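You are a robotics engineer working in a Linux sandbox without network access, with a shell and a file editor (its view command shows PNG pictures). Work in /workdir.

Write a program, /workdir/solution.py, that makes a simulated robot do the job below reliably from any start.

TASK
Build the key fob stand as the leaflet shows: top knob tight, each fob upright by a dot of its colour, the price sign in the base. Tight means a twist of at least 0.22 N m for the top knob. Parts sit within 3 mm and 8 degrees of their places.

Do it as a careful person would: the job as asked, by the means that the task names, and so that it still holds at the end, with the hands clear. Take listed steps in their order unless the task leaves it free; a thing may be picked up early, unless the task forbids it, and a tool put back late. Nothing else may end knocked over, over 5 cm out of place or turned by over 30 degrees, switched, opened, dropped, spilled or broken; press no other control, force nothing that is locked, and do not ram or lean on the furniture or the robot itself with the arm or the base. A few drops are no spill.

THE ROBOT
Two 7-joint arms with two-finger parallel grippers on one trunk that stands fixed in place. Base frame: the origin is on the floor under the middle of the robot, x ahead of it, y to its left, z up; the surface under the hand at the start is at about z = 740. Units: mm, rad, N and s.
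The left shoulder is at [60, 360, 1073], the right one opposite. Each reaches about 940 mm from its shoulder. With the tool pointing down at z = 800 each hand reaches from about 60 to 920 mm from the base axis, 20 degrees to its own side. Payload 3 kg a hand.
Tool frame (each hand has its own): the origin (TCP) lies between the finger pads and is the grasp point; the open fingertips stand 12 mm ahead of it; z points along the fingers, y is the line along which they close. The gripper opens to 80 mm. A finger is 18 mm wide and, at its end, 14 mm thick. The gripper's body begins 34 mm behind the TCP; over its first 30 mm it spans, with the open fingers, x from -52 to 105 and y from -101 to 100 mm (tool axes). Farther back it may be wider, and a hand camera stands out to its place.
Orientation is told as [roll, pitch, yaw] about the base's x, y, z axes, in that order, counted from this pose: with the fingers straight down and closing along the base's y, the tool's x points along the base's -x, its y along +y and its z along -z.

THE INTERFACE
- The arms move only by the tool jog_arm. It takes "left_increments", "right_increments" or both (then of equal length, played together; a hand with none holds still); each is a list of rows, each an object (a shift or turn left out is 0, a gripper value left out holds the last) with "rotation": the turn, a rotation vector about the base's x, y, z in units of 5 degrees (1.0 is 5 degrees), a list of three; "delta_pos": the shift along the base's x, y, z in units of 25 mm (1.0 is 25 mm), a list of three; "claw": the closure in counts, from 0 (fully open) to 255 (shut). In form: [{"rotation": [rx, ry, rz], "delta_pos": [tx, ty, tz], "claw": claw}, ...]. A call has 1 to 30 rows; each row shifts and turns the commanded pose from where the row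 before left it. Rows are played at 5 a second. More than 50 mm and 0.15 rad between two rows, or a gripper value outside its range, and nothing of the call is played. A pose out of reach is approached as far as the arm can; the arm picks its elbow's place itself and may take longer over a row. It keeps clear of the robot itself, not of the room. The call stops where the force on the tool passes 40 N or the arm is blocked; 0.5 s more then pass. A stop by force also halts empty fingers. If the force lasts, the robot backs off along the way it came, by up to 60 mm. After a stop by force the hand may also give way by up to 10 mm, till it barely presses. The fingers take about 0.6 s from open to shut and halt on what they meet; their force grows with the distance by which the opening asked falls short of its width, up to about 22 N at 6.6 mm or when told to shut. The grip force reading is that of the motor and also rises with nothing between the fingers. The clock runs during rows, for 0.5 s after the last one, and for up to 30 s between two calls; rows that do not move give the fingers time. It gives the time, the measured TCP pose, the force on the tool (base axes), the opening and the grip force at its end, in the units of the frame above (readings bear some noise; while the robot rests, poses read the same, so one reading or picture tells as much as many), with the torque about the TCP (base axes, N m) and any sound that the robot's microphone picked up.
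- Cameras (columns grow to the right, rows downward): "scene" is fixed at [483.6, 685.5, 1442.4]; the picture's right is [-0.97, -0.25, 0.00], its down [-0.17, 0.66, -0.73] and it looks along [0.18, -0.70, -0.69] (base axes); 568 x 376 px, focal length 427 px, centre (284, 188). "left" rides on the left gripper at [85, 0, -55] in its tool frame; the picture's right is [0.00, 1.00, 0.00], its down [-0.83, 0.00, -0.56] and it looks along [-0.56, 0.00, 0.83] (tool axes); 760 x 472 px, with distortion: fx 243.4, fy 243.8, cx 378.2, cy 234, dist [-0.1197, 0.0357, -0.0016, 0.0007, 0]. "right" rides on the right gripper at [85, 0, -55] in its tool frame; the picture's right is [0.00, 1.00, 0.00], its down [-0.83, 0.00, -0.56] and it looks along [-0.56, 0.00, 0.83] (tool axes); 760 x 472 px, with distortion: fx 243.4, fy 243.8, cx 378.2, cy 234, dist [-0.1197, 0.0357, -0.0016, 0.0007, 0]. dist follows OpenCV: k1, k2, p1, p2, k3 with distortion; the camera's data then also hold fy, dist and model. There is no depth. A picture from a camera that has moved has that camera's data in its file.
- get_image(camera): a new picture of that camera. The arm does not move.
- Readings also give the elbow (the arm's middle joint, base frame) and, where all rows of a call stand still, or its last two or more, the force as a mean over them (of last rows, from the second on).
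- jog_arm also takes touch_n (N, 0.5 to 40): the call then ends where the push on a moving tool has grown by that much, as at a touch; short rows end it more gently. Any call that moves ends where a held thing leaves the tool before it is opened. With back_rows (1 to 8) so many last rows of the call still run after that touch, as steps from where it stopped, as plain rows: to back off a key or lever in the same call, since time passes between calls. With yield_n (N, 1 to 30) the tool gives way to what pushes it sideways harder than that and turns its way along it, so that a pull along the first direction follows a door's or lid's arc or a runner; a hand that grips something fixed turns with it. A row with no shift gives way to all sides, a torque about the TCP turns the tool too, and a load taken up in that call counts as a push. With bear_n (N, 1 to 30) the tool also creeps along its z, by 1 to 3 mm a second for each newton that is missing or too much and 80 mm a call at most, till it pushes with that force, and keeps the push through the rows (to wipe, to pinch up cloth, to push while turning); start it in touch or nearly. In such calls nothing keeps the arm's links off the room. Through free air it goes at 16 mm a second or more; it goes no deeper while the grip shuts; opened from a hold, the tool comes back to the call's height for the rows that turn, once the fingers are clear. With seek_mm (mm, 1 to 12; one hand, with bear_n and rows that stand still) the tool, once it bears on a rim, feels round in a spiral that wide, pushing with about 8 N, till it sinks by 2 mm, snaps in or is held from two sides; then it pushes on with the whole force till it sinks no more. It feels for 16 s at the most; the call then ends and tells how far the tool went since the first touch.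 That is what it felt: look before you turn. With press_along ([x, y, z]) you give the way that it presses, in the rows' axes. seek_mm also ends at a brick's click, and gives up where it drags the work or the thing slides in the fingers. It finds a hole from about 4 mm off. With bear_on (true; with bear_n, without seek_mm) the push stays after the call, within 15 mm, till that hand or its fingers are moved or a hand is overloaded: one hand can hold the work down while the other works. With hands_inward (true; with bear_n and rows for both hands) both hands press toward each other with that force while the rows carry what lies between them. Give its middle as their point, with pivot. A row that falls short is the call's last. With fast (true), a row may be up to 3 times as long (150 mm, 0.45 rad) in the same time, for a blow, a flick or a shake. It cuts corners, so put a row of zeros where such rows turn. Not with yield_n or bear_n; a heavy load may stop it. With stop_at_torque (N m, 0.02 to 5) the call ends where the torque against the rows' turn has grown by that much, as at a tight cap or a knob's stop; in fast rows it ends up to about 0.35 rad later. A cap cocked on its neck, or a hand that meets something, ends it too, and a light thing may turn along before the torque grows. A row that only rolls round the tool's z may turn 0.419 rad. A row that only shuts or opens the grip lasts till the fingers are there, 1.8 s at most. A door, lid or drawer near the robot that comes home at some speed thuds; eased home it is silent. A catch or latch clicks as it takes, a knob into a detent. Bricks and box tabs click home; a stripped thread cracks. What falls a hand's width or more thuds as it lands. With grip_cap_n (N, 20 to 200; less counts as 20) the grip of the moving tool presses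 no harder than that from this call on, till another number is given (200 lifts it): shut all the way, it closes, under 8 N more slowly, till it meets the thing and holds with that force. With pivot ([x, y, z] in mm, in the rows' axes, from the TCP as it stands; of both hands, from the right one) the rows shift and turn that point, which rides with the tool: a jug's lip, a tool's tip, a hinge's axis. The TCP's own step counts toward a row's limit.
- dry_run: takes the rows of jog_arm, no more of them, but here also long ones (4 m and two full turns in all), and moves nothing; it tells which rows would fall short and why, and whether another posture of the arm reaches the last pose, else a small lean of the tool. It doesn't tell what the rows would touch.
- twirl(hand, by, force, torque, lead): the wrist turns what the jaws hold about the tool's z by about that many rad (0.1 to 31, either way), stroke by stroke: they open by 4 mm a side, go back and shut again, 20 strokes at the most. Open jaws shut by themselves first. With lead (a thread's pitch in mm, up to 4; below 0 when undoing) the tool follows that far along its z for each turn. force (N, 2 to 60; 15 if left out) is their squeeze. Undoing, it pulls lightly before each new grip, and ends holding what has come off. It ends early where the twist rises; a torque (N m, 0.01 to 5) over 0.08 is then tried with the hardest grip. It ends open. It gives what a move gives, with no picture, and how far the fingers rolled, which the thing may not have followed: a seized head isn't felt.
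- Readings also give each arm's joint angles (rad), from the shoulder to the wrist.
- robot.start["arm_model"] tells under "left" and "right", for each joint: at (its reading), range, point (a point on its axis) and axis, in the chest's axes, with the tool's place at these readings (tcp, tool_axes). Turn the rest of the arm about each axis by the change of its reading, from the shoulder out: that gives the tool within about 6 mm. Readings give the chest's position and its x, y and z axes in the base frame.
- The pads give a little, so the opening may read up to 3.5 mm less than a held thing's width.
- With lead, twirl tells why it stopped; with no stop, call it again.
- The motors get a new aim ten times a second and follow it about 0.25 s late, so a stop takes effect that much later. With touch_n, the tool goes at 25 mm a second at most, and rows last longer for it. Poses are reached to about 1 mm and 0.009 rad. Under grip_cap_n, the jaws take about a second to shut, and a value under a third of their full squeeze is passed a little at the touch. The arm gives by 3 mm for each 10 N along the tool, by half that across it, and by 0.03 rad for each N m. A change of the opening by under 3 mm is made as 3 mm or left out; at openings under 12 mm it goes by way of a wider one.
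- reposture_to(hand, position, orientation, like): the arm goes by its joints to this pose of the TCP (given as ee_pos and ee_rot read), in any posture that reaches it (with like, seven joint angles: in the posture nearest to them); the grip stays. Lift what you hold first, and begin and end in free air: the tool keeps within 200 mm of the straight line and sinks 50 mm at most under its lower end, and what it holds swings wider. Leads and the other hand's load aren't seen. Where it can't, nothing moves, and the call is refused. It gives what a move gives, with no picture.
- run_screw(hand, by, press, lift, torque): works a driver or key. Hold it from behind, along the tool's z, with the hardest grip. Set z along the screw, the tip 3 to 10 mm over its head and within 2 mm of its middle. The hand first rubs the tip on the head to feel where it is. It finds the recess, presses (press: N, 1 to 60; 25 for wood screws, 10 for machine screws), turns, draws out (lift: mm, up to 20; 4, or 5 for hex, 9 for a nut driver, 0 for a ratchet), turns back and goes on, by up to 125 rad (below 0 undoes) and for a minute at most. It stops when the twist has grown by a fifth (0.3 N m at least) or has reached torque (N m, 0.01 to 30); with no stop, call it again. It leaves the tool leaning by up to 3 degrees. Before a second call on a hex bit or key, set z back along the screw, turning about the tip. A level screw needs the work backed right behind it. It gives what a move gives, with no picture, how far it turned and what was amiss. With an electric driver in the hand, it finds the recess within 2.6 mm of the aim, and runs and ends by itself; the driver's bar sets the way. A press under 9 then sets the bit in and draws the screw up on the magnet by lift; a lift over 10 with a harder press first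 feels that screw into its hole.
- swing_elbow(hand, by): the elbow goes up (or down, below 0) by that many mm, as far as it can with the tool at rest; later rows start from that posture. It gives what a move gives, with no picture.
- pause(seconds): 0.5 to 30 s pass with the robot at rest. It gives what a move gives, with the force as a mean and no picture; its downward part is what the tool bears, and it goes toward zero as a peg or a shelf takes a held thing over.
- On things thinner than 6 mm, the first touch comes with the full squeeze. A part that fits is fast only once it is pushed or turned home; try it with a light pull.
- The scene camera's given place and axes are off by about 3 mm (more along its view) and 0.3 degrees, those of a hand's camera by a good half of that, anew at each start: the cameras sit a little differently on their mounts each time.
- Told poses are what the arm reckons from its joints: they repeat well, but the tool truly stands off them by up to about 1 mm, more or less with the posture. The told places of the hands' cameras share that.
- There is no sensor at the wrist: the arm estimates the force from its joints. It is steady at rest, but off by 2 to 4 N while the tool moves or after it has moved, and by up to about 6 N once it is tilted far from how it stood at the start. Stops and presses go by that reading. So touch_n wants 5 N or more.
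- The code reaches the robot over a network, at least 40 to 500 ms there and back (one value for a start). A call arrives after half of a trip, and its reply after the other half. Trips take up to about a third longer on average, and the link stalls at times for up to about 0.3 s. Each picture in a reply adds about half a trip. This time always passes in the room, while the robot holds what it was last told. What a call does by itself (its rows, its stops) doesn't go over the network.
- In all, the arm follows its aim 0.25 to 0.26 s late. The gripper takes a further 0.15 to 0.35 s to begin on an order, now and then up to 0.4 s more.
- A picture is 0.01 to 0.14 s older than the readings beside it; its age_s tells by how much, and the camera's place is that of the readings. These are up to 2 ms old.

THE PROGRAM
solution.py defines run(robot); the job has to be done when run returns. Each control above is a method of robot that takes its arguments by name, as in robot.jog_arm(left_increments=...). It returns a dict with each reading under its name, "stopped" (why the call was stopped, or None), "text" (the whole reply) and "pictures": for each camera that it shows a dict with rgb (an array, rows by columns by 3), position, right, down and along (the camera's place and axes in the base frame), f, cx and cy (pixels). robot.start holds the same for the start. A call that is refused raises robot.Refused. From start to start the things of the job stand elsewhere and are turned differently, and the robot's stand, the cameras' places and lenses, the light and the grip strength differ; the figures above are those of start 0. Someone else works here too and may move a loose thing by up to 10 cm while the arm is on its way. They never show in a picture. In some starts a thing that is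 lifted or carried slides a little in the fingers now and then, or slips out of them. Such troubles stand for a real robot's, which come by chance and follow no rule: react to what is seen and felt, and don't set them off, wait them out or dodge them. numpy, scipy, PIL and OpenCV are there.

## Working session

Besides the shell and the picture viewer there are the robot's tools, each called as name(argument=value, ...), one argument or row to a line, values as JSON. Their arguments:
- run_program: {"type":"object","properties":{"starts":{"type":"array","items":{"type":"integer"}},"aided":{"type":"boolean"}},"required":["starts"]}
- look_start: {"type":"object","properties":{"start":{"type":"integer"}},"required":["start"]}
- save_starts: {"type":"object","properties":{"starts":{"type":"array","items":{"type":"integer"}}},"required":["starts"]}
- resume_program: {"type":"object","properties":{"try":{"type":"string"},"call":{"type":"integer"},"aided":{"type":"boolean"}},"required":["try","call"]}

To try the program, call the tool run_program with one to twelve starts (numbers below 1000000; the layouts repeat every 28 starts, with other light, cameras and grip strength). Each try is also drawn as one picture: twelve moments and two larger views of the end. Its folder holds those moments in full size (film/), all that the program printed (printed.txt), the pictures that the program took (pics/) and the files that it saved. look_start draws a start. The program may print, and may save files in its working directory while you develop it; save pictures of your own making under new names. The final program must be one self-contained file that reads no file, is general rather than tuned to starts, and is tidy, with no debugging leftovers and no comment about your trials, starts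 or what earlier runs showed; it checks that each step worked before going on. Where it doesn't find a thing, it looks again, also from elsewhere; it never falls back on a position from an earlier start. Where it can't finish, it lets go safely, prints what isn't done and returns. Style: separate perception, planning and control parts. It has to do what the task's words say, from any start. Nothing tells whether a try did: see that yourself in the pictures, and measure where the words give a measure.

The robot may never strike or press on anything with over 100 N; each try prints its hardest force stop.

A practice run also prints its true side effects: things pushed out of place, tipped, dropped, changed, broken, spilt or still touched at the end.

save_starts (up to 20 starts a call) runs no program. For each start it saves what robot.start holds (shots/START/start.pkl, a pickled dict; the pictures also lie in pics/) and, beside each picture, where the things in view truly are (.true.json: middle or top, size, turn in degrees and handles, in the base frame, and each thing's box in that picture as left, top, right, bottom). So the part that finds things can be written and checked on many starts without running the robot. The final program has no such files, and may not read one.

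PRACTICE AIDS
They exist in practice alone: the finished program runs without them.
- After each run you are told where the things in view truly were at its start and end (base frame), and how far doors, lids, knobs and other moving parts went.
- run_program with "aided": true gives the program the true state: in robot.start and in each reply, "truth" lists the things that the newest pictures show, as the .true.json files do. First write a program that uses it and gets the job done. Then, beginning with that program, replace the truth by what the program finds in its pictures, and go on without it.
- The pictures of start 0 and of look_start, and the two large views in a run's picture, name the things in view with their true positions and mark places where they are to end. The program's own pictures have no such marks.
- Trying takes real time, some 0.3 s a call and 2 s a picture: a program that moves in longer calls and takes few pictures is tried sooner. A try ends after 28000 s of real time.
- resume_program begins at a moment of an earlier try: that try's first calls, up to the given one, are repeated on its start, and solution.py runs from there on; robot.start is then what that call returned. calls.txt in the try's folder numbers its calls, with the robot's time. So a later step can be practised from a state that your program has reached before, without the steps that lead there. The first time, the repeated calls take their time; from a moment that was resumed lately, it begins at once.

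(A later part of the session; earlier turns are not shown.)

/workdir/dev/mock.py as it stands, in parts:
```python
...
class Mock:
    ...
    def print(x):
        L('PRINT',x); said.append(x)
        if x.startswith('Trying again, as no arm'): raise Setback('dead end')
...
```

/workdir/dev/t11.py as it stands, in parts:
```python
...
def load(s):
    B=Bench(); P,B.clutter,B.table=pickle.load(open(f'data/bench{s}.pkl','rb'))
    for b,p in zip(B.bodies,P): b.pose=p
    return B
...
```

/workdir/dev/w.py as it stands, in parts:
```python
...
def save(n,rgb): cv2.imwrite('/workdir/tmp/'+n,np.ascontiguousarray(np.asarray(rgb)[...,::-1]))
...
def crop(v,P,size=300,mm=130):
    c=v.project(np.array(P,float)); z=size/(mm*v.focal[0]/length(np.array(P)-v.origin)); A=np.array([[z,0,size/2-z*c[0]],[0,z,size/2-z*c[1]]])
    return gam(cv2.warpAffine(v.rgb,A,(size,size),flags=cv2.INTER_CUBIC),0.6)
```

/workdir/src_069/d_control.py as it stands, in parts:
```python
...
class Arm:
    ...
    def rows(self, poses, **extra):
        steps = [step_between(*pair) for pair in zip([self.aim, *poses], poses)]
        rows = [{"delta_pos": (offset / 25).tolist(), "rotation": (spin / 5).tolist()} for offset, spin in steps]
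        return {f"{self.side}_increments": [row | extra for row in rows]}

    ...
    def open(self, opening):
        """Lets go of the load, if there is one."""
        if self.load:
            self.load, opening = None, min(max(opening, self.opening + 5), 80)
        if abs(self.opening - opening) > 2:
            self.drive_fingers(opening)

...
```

```bash
cd /workdir; ls runs/070_start236 runs/070_start236/film; ls runs/070_start236/pics | tail -12; python3 -c "
from PIL import Image
import glob
for f in sorted(glob.glob('runs/070_start236/film/*'))+['runs/070_start236/film.png']:
    if f.endswith(('png','jpg')): print(f, Image.open(f).size)
"; cat runs/070_start236/pics/$(ls runs/070_start236/pics | grep json | tail -1) | head -c 1500
```

```text
runs/070_start236:
calls.txt
film
film.png
pics
printed.txt
solution.py

runs/070_start236/film:
00_0s.png
01_48s.png
02_72s.png
03_114s.png
04_145s.png
05_207s.png
06_260s.png
07_461s.png
08_588s.png
09_805s.png
10_942s.png
11_1072s.png
567_right.json
567_right.png
572_right.json
572_right.png
575_right.json
575_right.png
578_right.json
578_right.png
583_right.json
583_right.png
587_right.json
587_right.png
runs/070_start236/film/00_0s.png (640, 400)
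runs/070_start236/film/01_48s.png (640, 400)
runs/070_start236/film/02_72s.png (640, 400)
runs/070_start236/film/03_114s.png (640, 400)
runs/070_start236/film/04_145s.png (640, 400)
runs/070_start236/film/05_207s.png (640, 400)
runs/070_start236/film/06_260s.png (640, 400)
runs/070_start236/film/07_461s.png (640, 400)
runs/070_start236/film/08_588s.png (640, 400)
runs/070_start236/film/09_805s.png (640, 400)
runs/070_start236/film/10_942s.png (640, 400)
runs/070_start236/film/11_1072s.png (640, 400)
runs/070_start236/film.png (1280, 1000)
{"position": [694.0, 13.3, 1028.4], "right": [0.9923, -0.1241, 0.0023], "down": [-0.1039, -0.8203, 0.5625], "along": [-0.0679, -0.5584, -0.8269], "f": 243.4, "cx": 378.2, "cy": 234.0, "fy": 243.8, "dist": [-0.1197, 0.0357, -0.0016, 0.0007, 0], "model": "radial", "age_s": 0.052}
```

View /workdir/runs/070_start243/film.png

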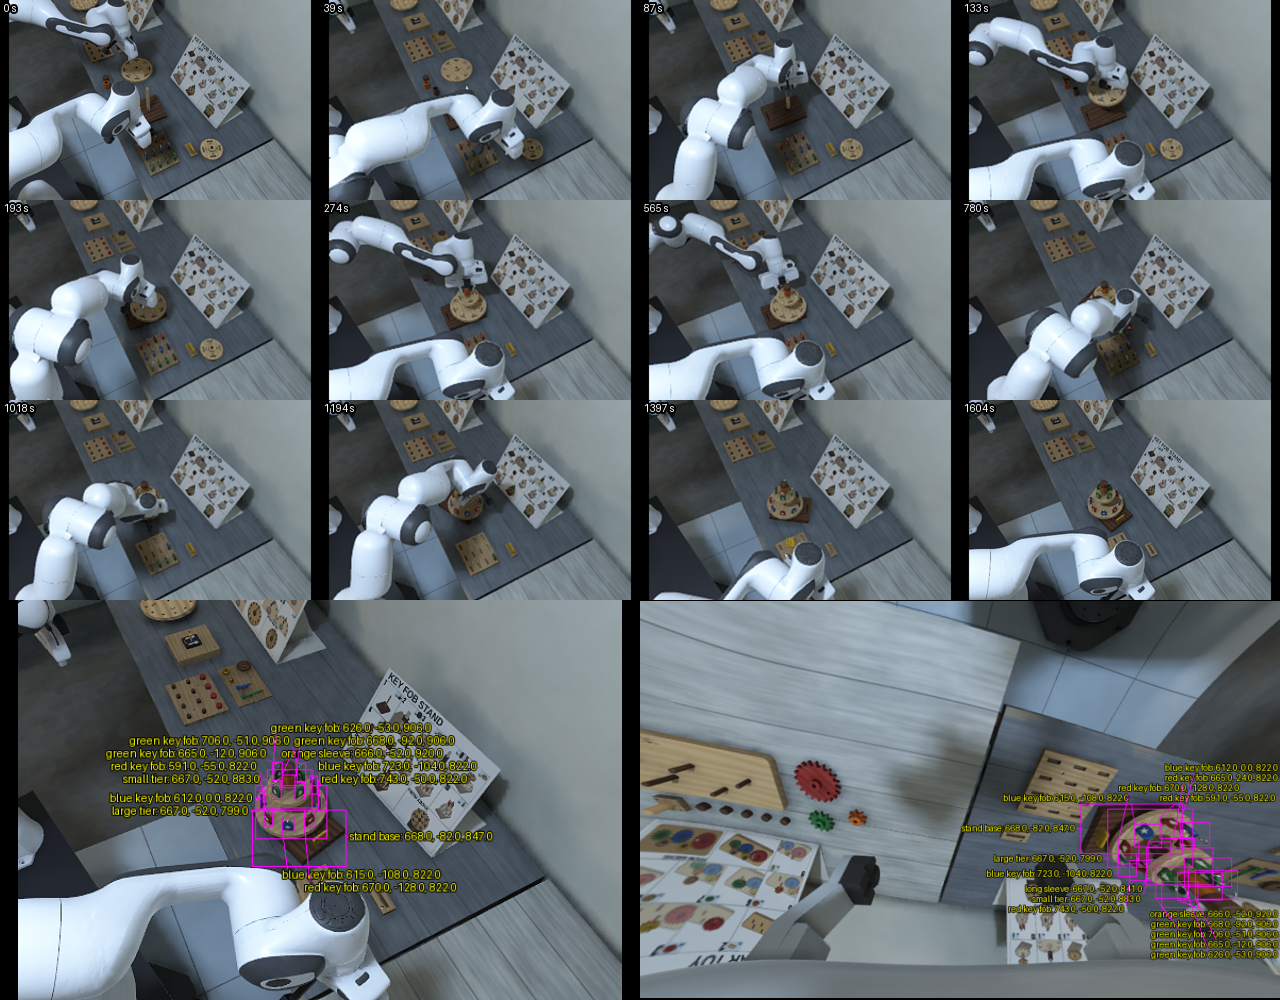

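```bash
cd /workdir && cat > dev/endgrid.py <<'EOF'
import sys, glob, json, numpy as np, cv2
from PIL import Image, ImageDraw
def proj(j,p):
    R=np.array([j['right'],j['down'],j['along']]); q=R@(np.array(p)-j['position'])
    K=np.array([[j['f'],0,j['cx']],[0,j['fy'],j['cy']],[0,0,1]])
    uv,_=cv2.projectPoints(q.reshape(1,3),np.zeros(3),np.zeros(3),K,np.array(j['dist'],float))
    return uv.ravel()
def row(run,c,n=6,S=260):
    fs=sorted(glob.glob(f'runs/{run}/pics/*.png'),key=lambda f:int(f.split('/')[-1].split('_')[0]))[-n:]
    out=Image.new('RGB',(S*n,S))
    for i,f in enumerate(fs):
        j=json.load(open(f[:-4]+'.json')); u,v=proj(j,(*c,830)); r=135
        im=Image.open(f).convert('RGB').crop((int(u-r),int(v-r),int(u+r),int(v+r))).rotate(180).resize((S,S),Image.LANCZOS)
        a=np.asarray(im).astype(float); a=np.clip(a*min(2.2,235/np.percentile(a,99)),0,255)
        out.paste(Image.fromarray(a.astype('uint8')),(S*i,0))
    ImageDraw.Draw(out).text((3,3),run,fill=(255,255,0))
    return out
name=sys.argv[1]; rows=[]
for a in sys.argv[2:]:
    r,x,y=a.split(','); rows.append(row(r,(float(x),float(y))))
out=Image.new('RGB',(rows[0].width,sum(r.height for r in rows)))
for i,r in enumerate(rows): out.paste(r,(0,i*r.height))
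out.save(f'tmp/{name}.png')
EOF
python3 dev/endgrid.py end070a 070_start236,678,-102 070_start237,650,124 070_start238,714,309 070_start239,644,130
python3 dev/endgrid.py end070b 070_start240,636,227 070_start241,688,13 070_start242,687,129 070_start243,667,-52
python3 dev/endgrid.py end070c 070_start244,705,3 070_start245,747,47 070_start246,587,292 070_start247,659,75
```

```text
(no output)
```

View /workdir/tmp/end070a.png

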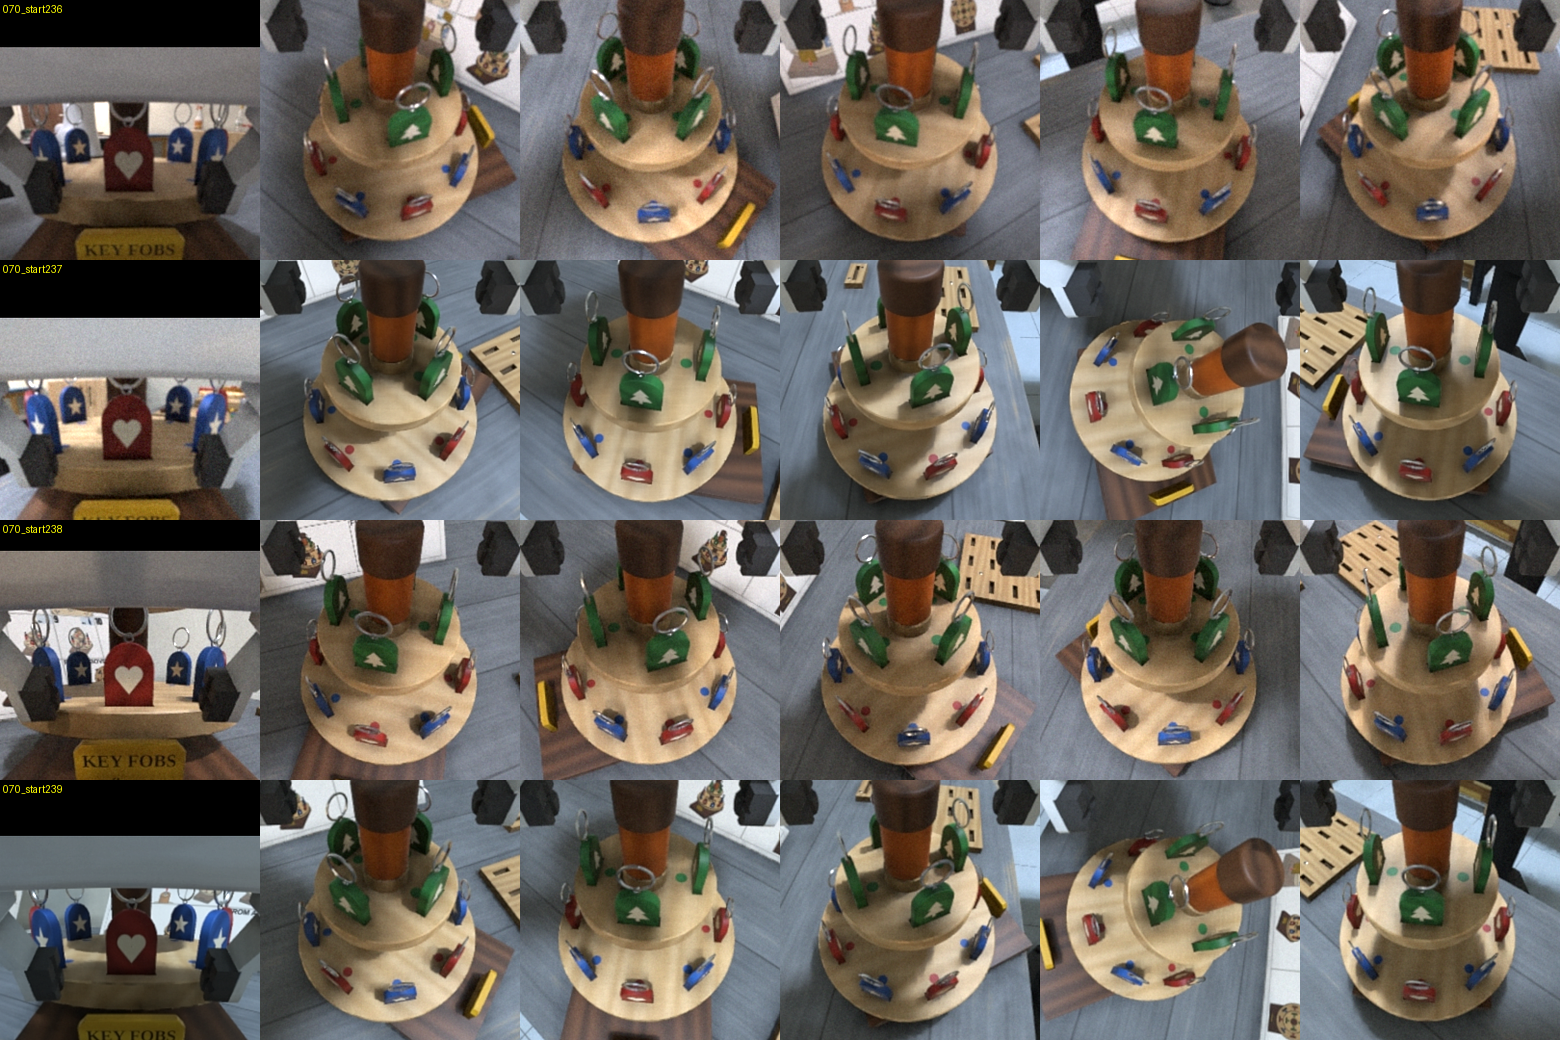

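View /workdir/tmp/end070b.png

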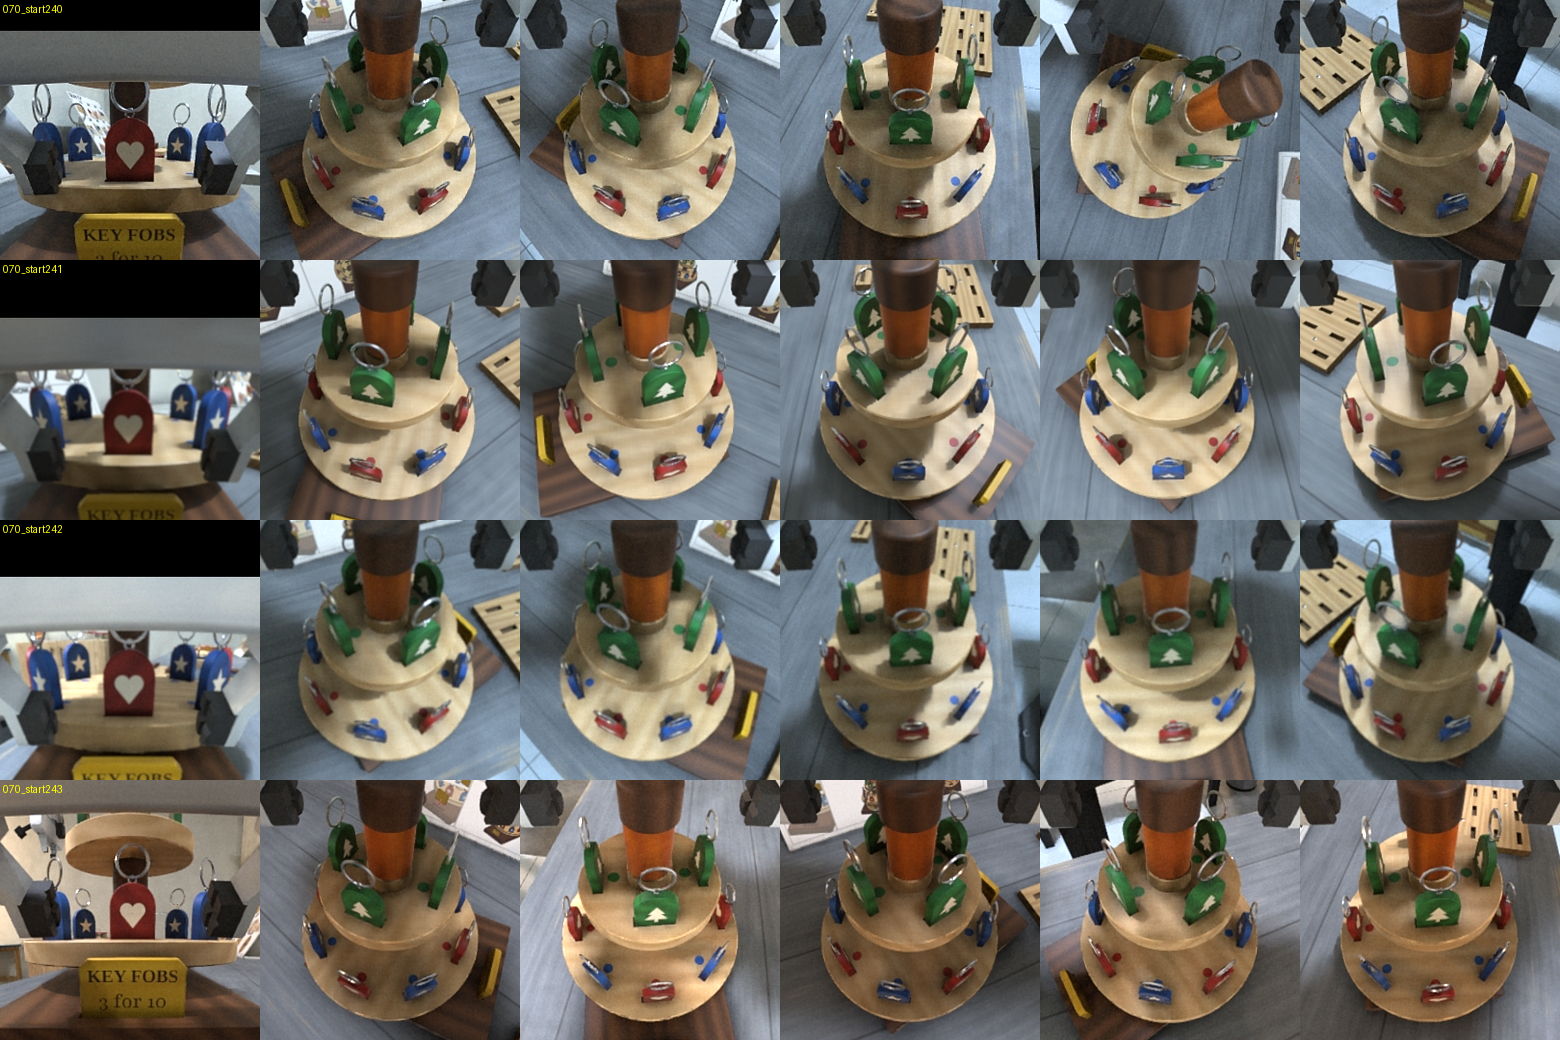

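View /workdir/tmp/end070c.png

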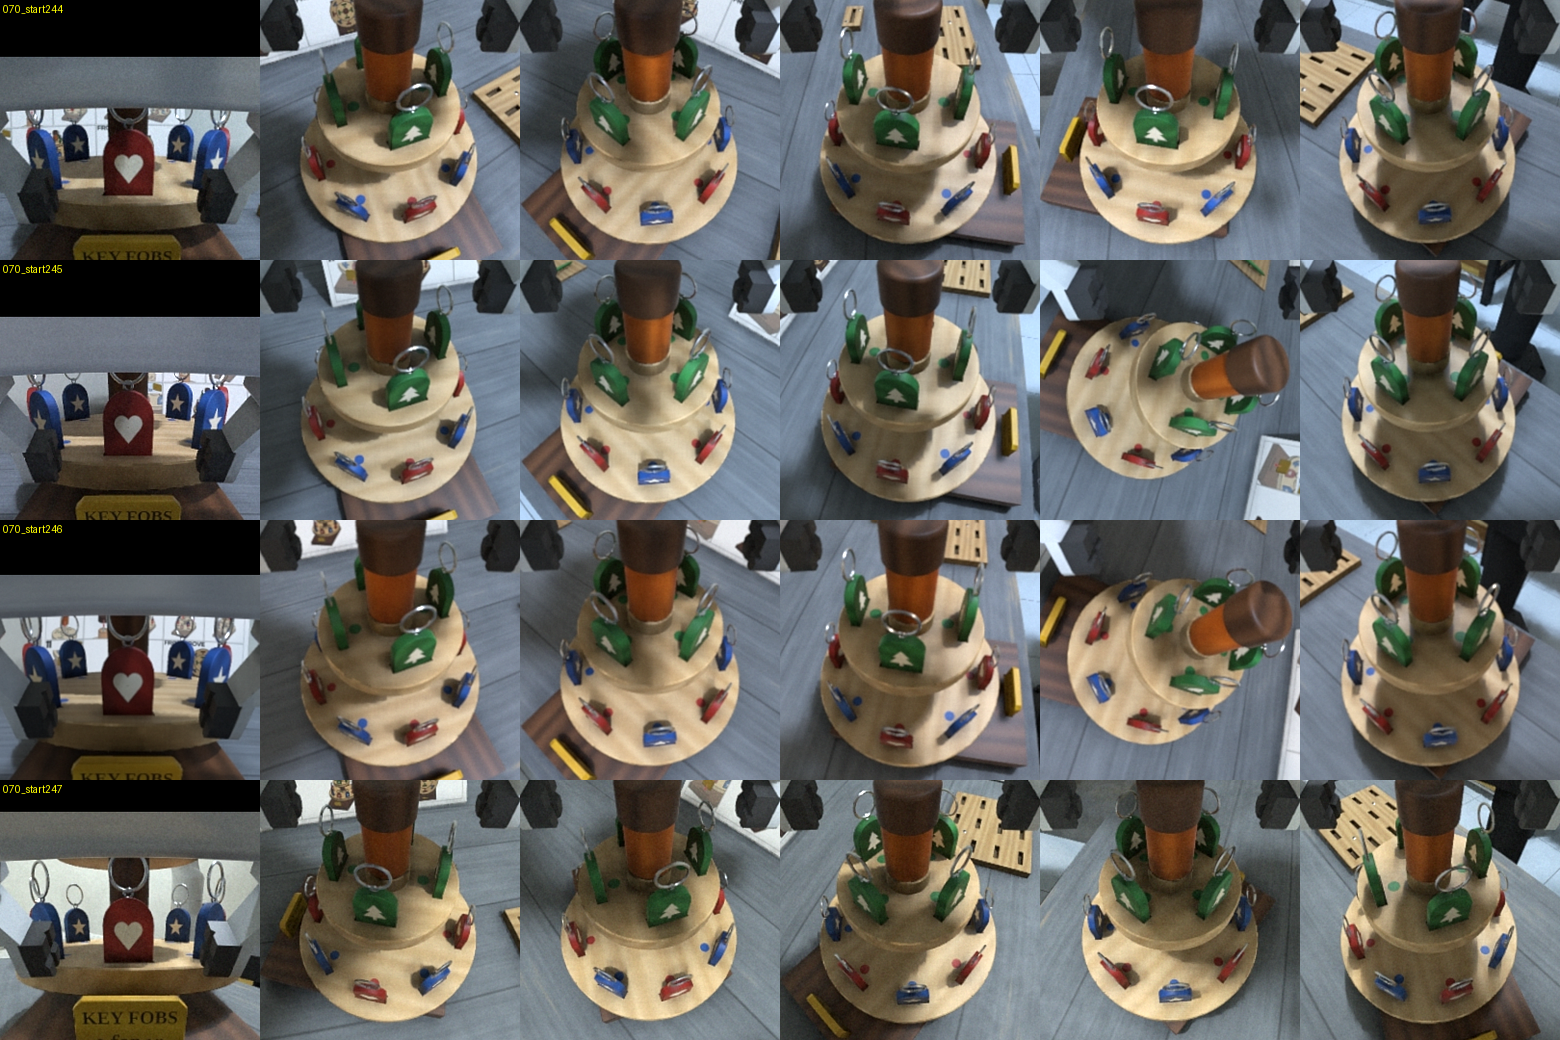

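```bash
cd /workdir && head -5 runs/070_start241/calls.txt | cut -c1-250; grep -n -i "force\|40 N" runs/070_start241/calls.txt | cut -c1-250 | head; echo; grep -n -i "twirl\|torque" runs/070_start241/calls.txt | cut -c1-260 | head -20; sed -n '/def run_down/,/^$/p;/def wring/,/^$/p' src/d_control.py
```

```text
1 1.3 s jog_arm
2 4.4 s jog_arm
3 5.9 s jog_arm
4 8.4 s jog_arm
5 11.7 s jog_arm

148:148 350.4 s twirl
149:149 417.8 s twirl
150:150 450.6 s twirl
    def run_down(self, body):
        """Turns the body between the fingers along a 1 mm thread; tells whether it has met its seat."""
        stopped = self.read(self.call("twirl", hand=self.side, by=31, force=30, torque=0.2, lead=1.0))
        self.open(max(self.opening, body.grip_width + FINGER_ROOM))     # a stop by force leaves the fingers shut
        if "nothing" in stopped:
            raise Setback(f"the {body.name} is not between the fingers", body)
        return bool(stopped)

    def wring(self, pose, torque):
        """Turns clockwise while pressing down, which keeps the work from turning; tells whether the torque is met."""
        idle, opening = [self.twist], self.opening
        self.move([pose])
        idle.append(self.twist)
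        self.drive_fingers(0)
        self.play([self.aim] * 8, bear_n=15)
        rest, twists, met = np.median(idle + [self.twist]), [0.0] * 4, False
        while not met and len(twists) < 20:
            if self.play([self.aim @ turn("z", angle) for angle in (2, 4, 4, 4)], bear_n=15):
                break
            twists.append(self.twist - rest)
            # Weak fingers slide round before the full torque is reached, so a lasting smaller one counts too.
            met = np.mean(twists[-2:]) >= torque or np.mean(twists[-5:]) >= 0.7 * torque
        self.aim = self.pose
        self.open(opening)
        return met
```

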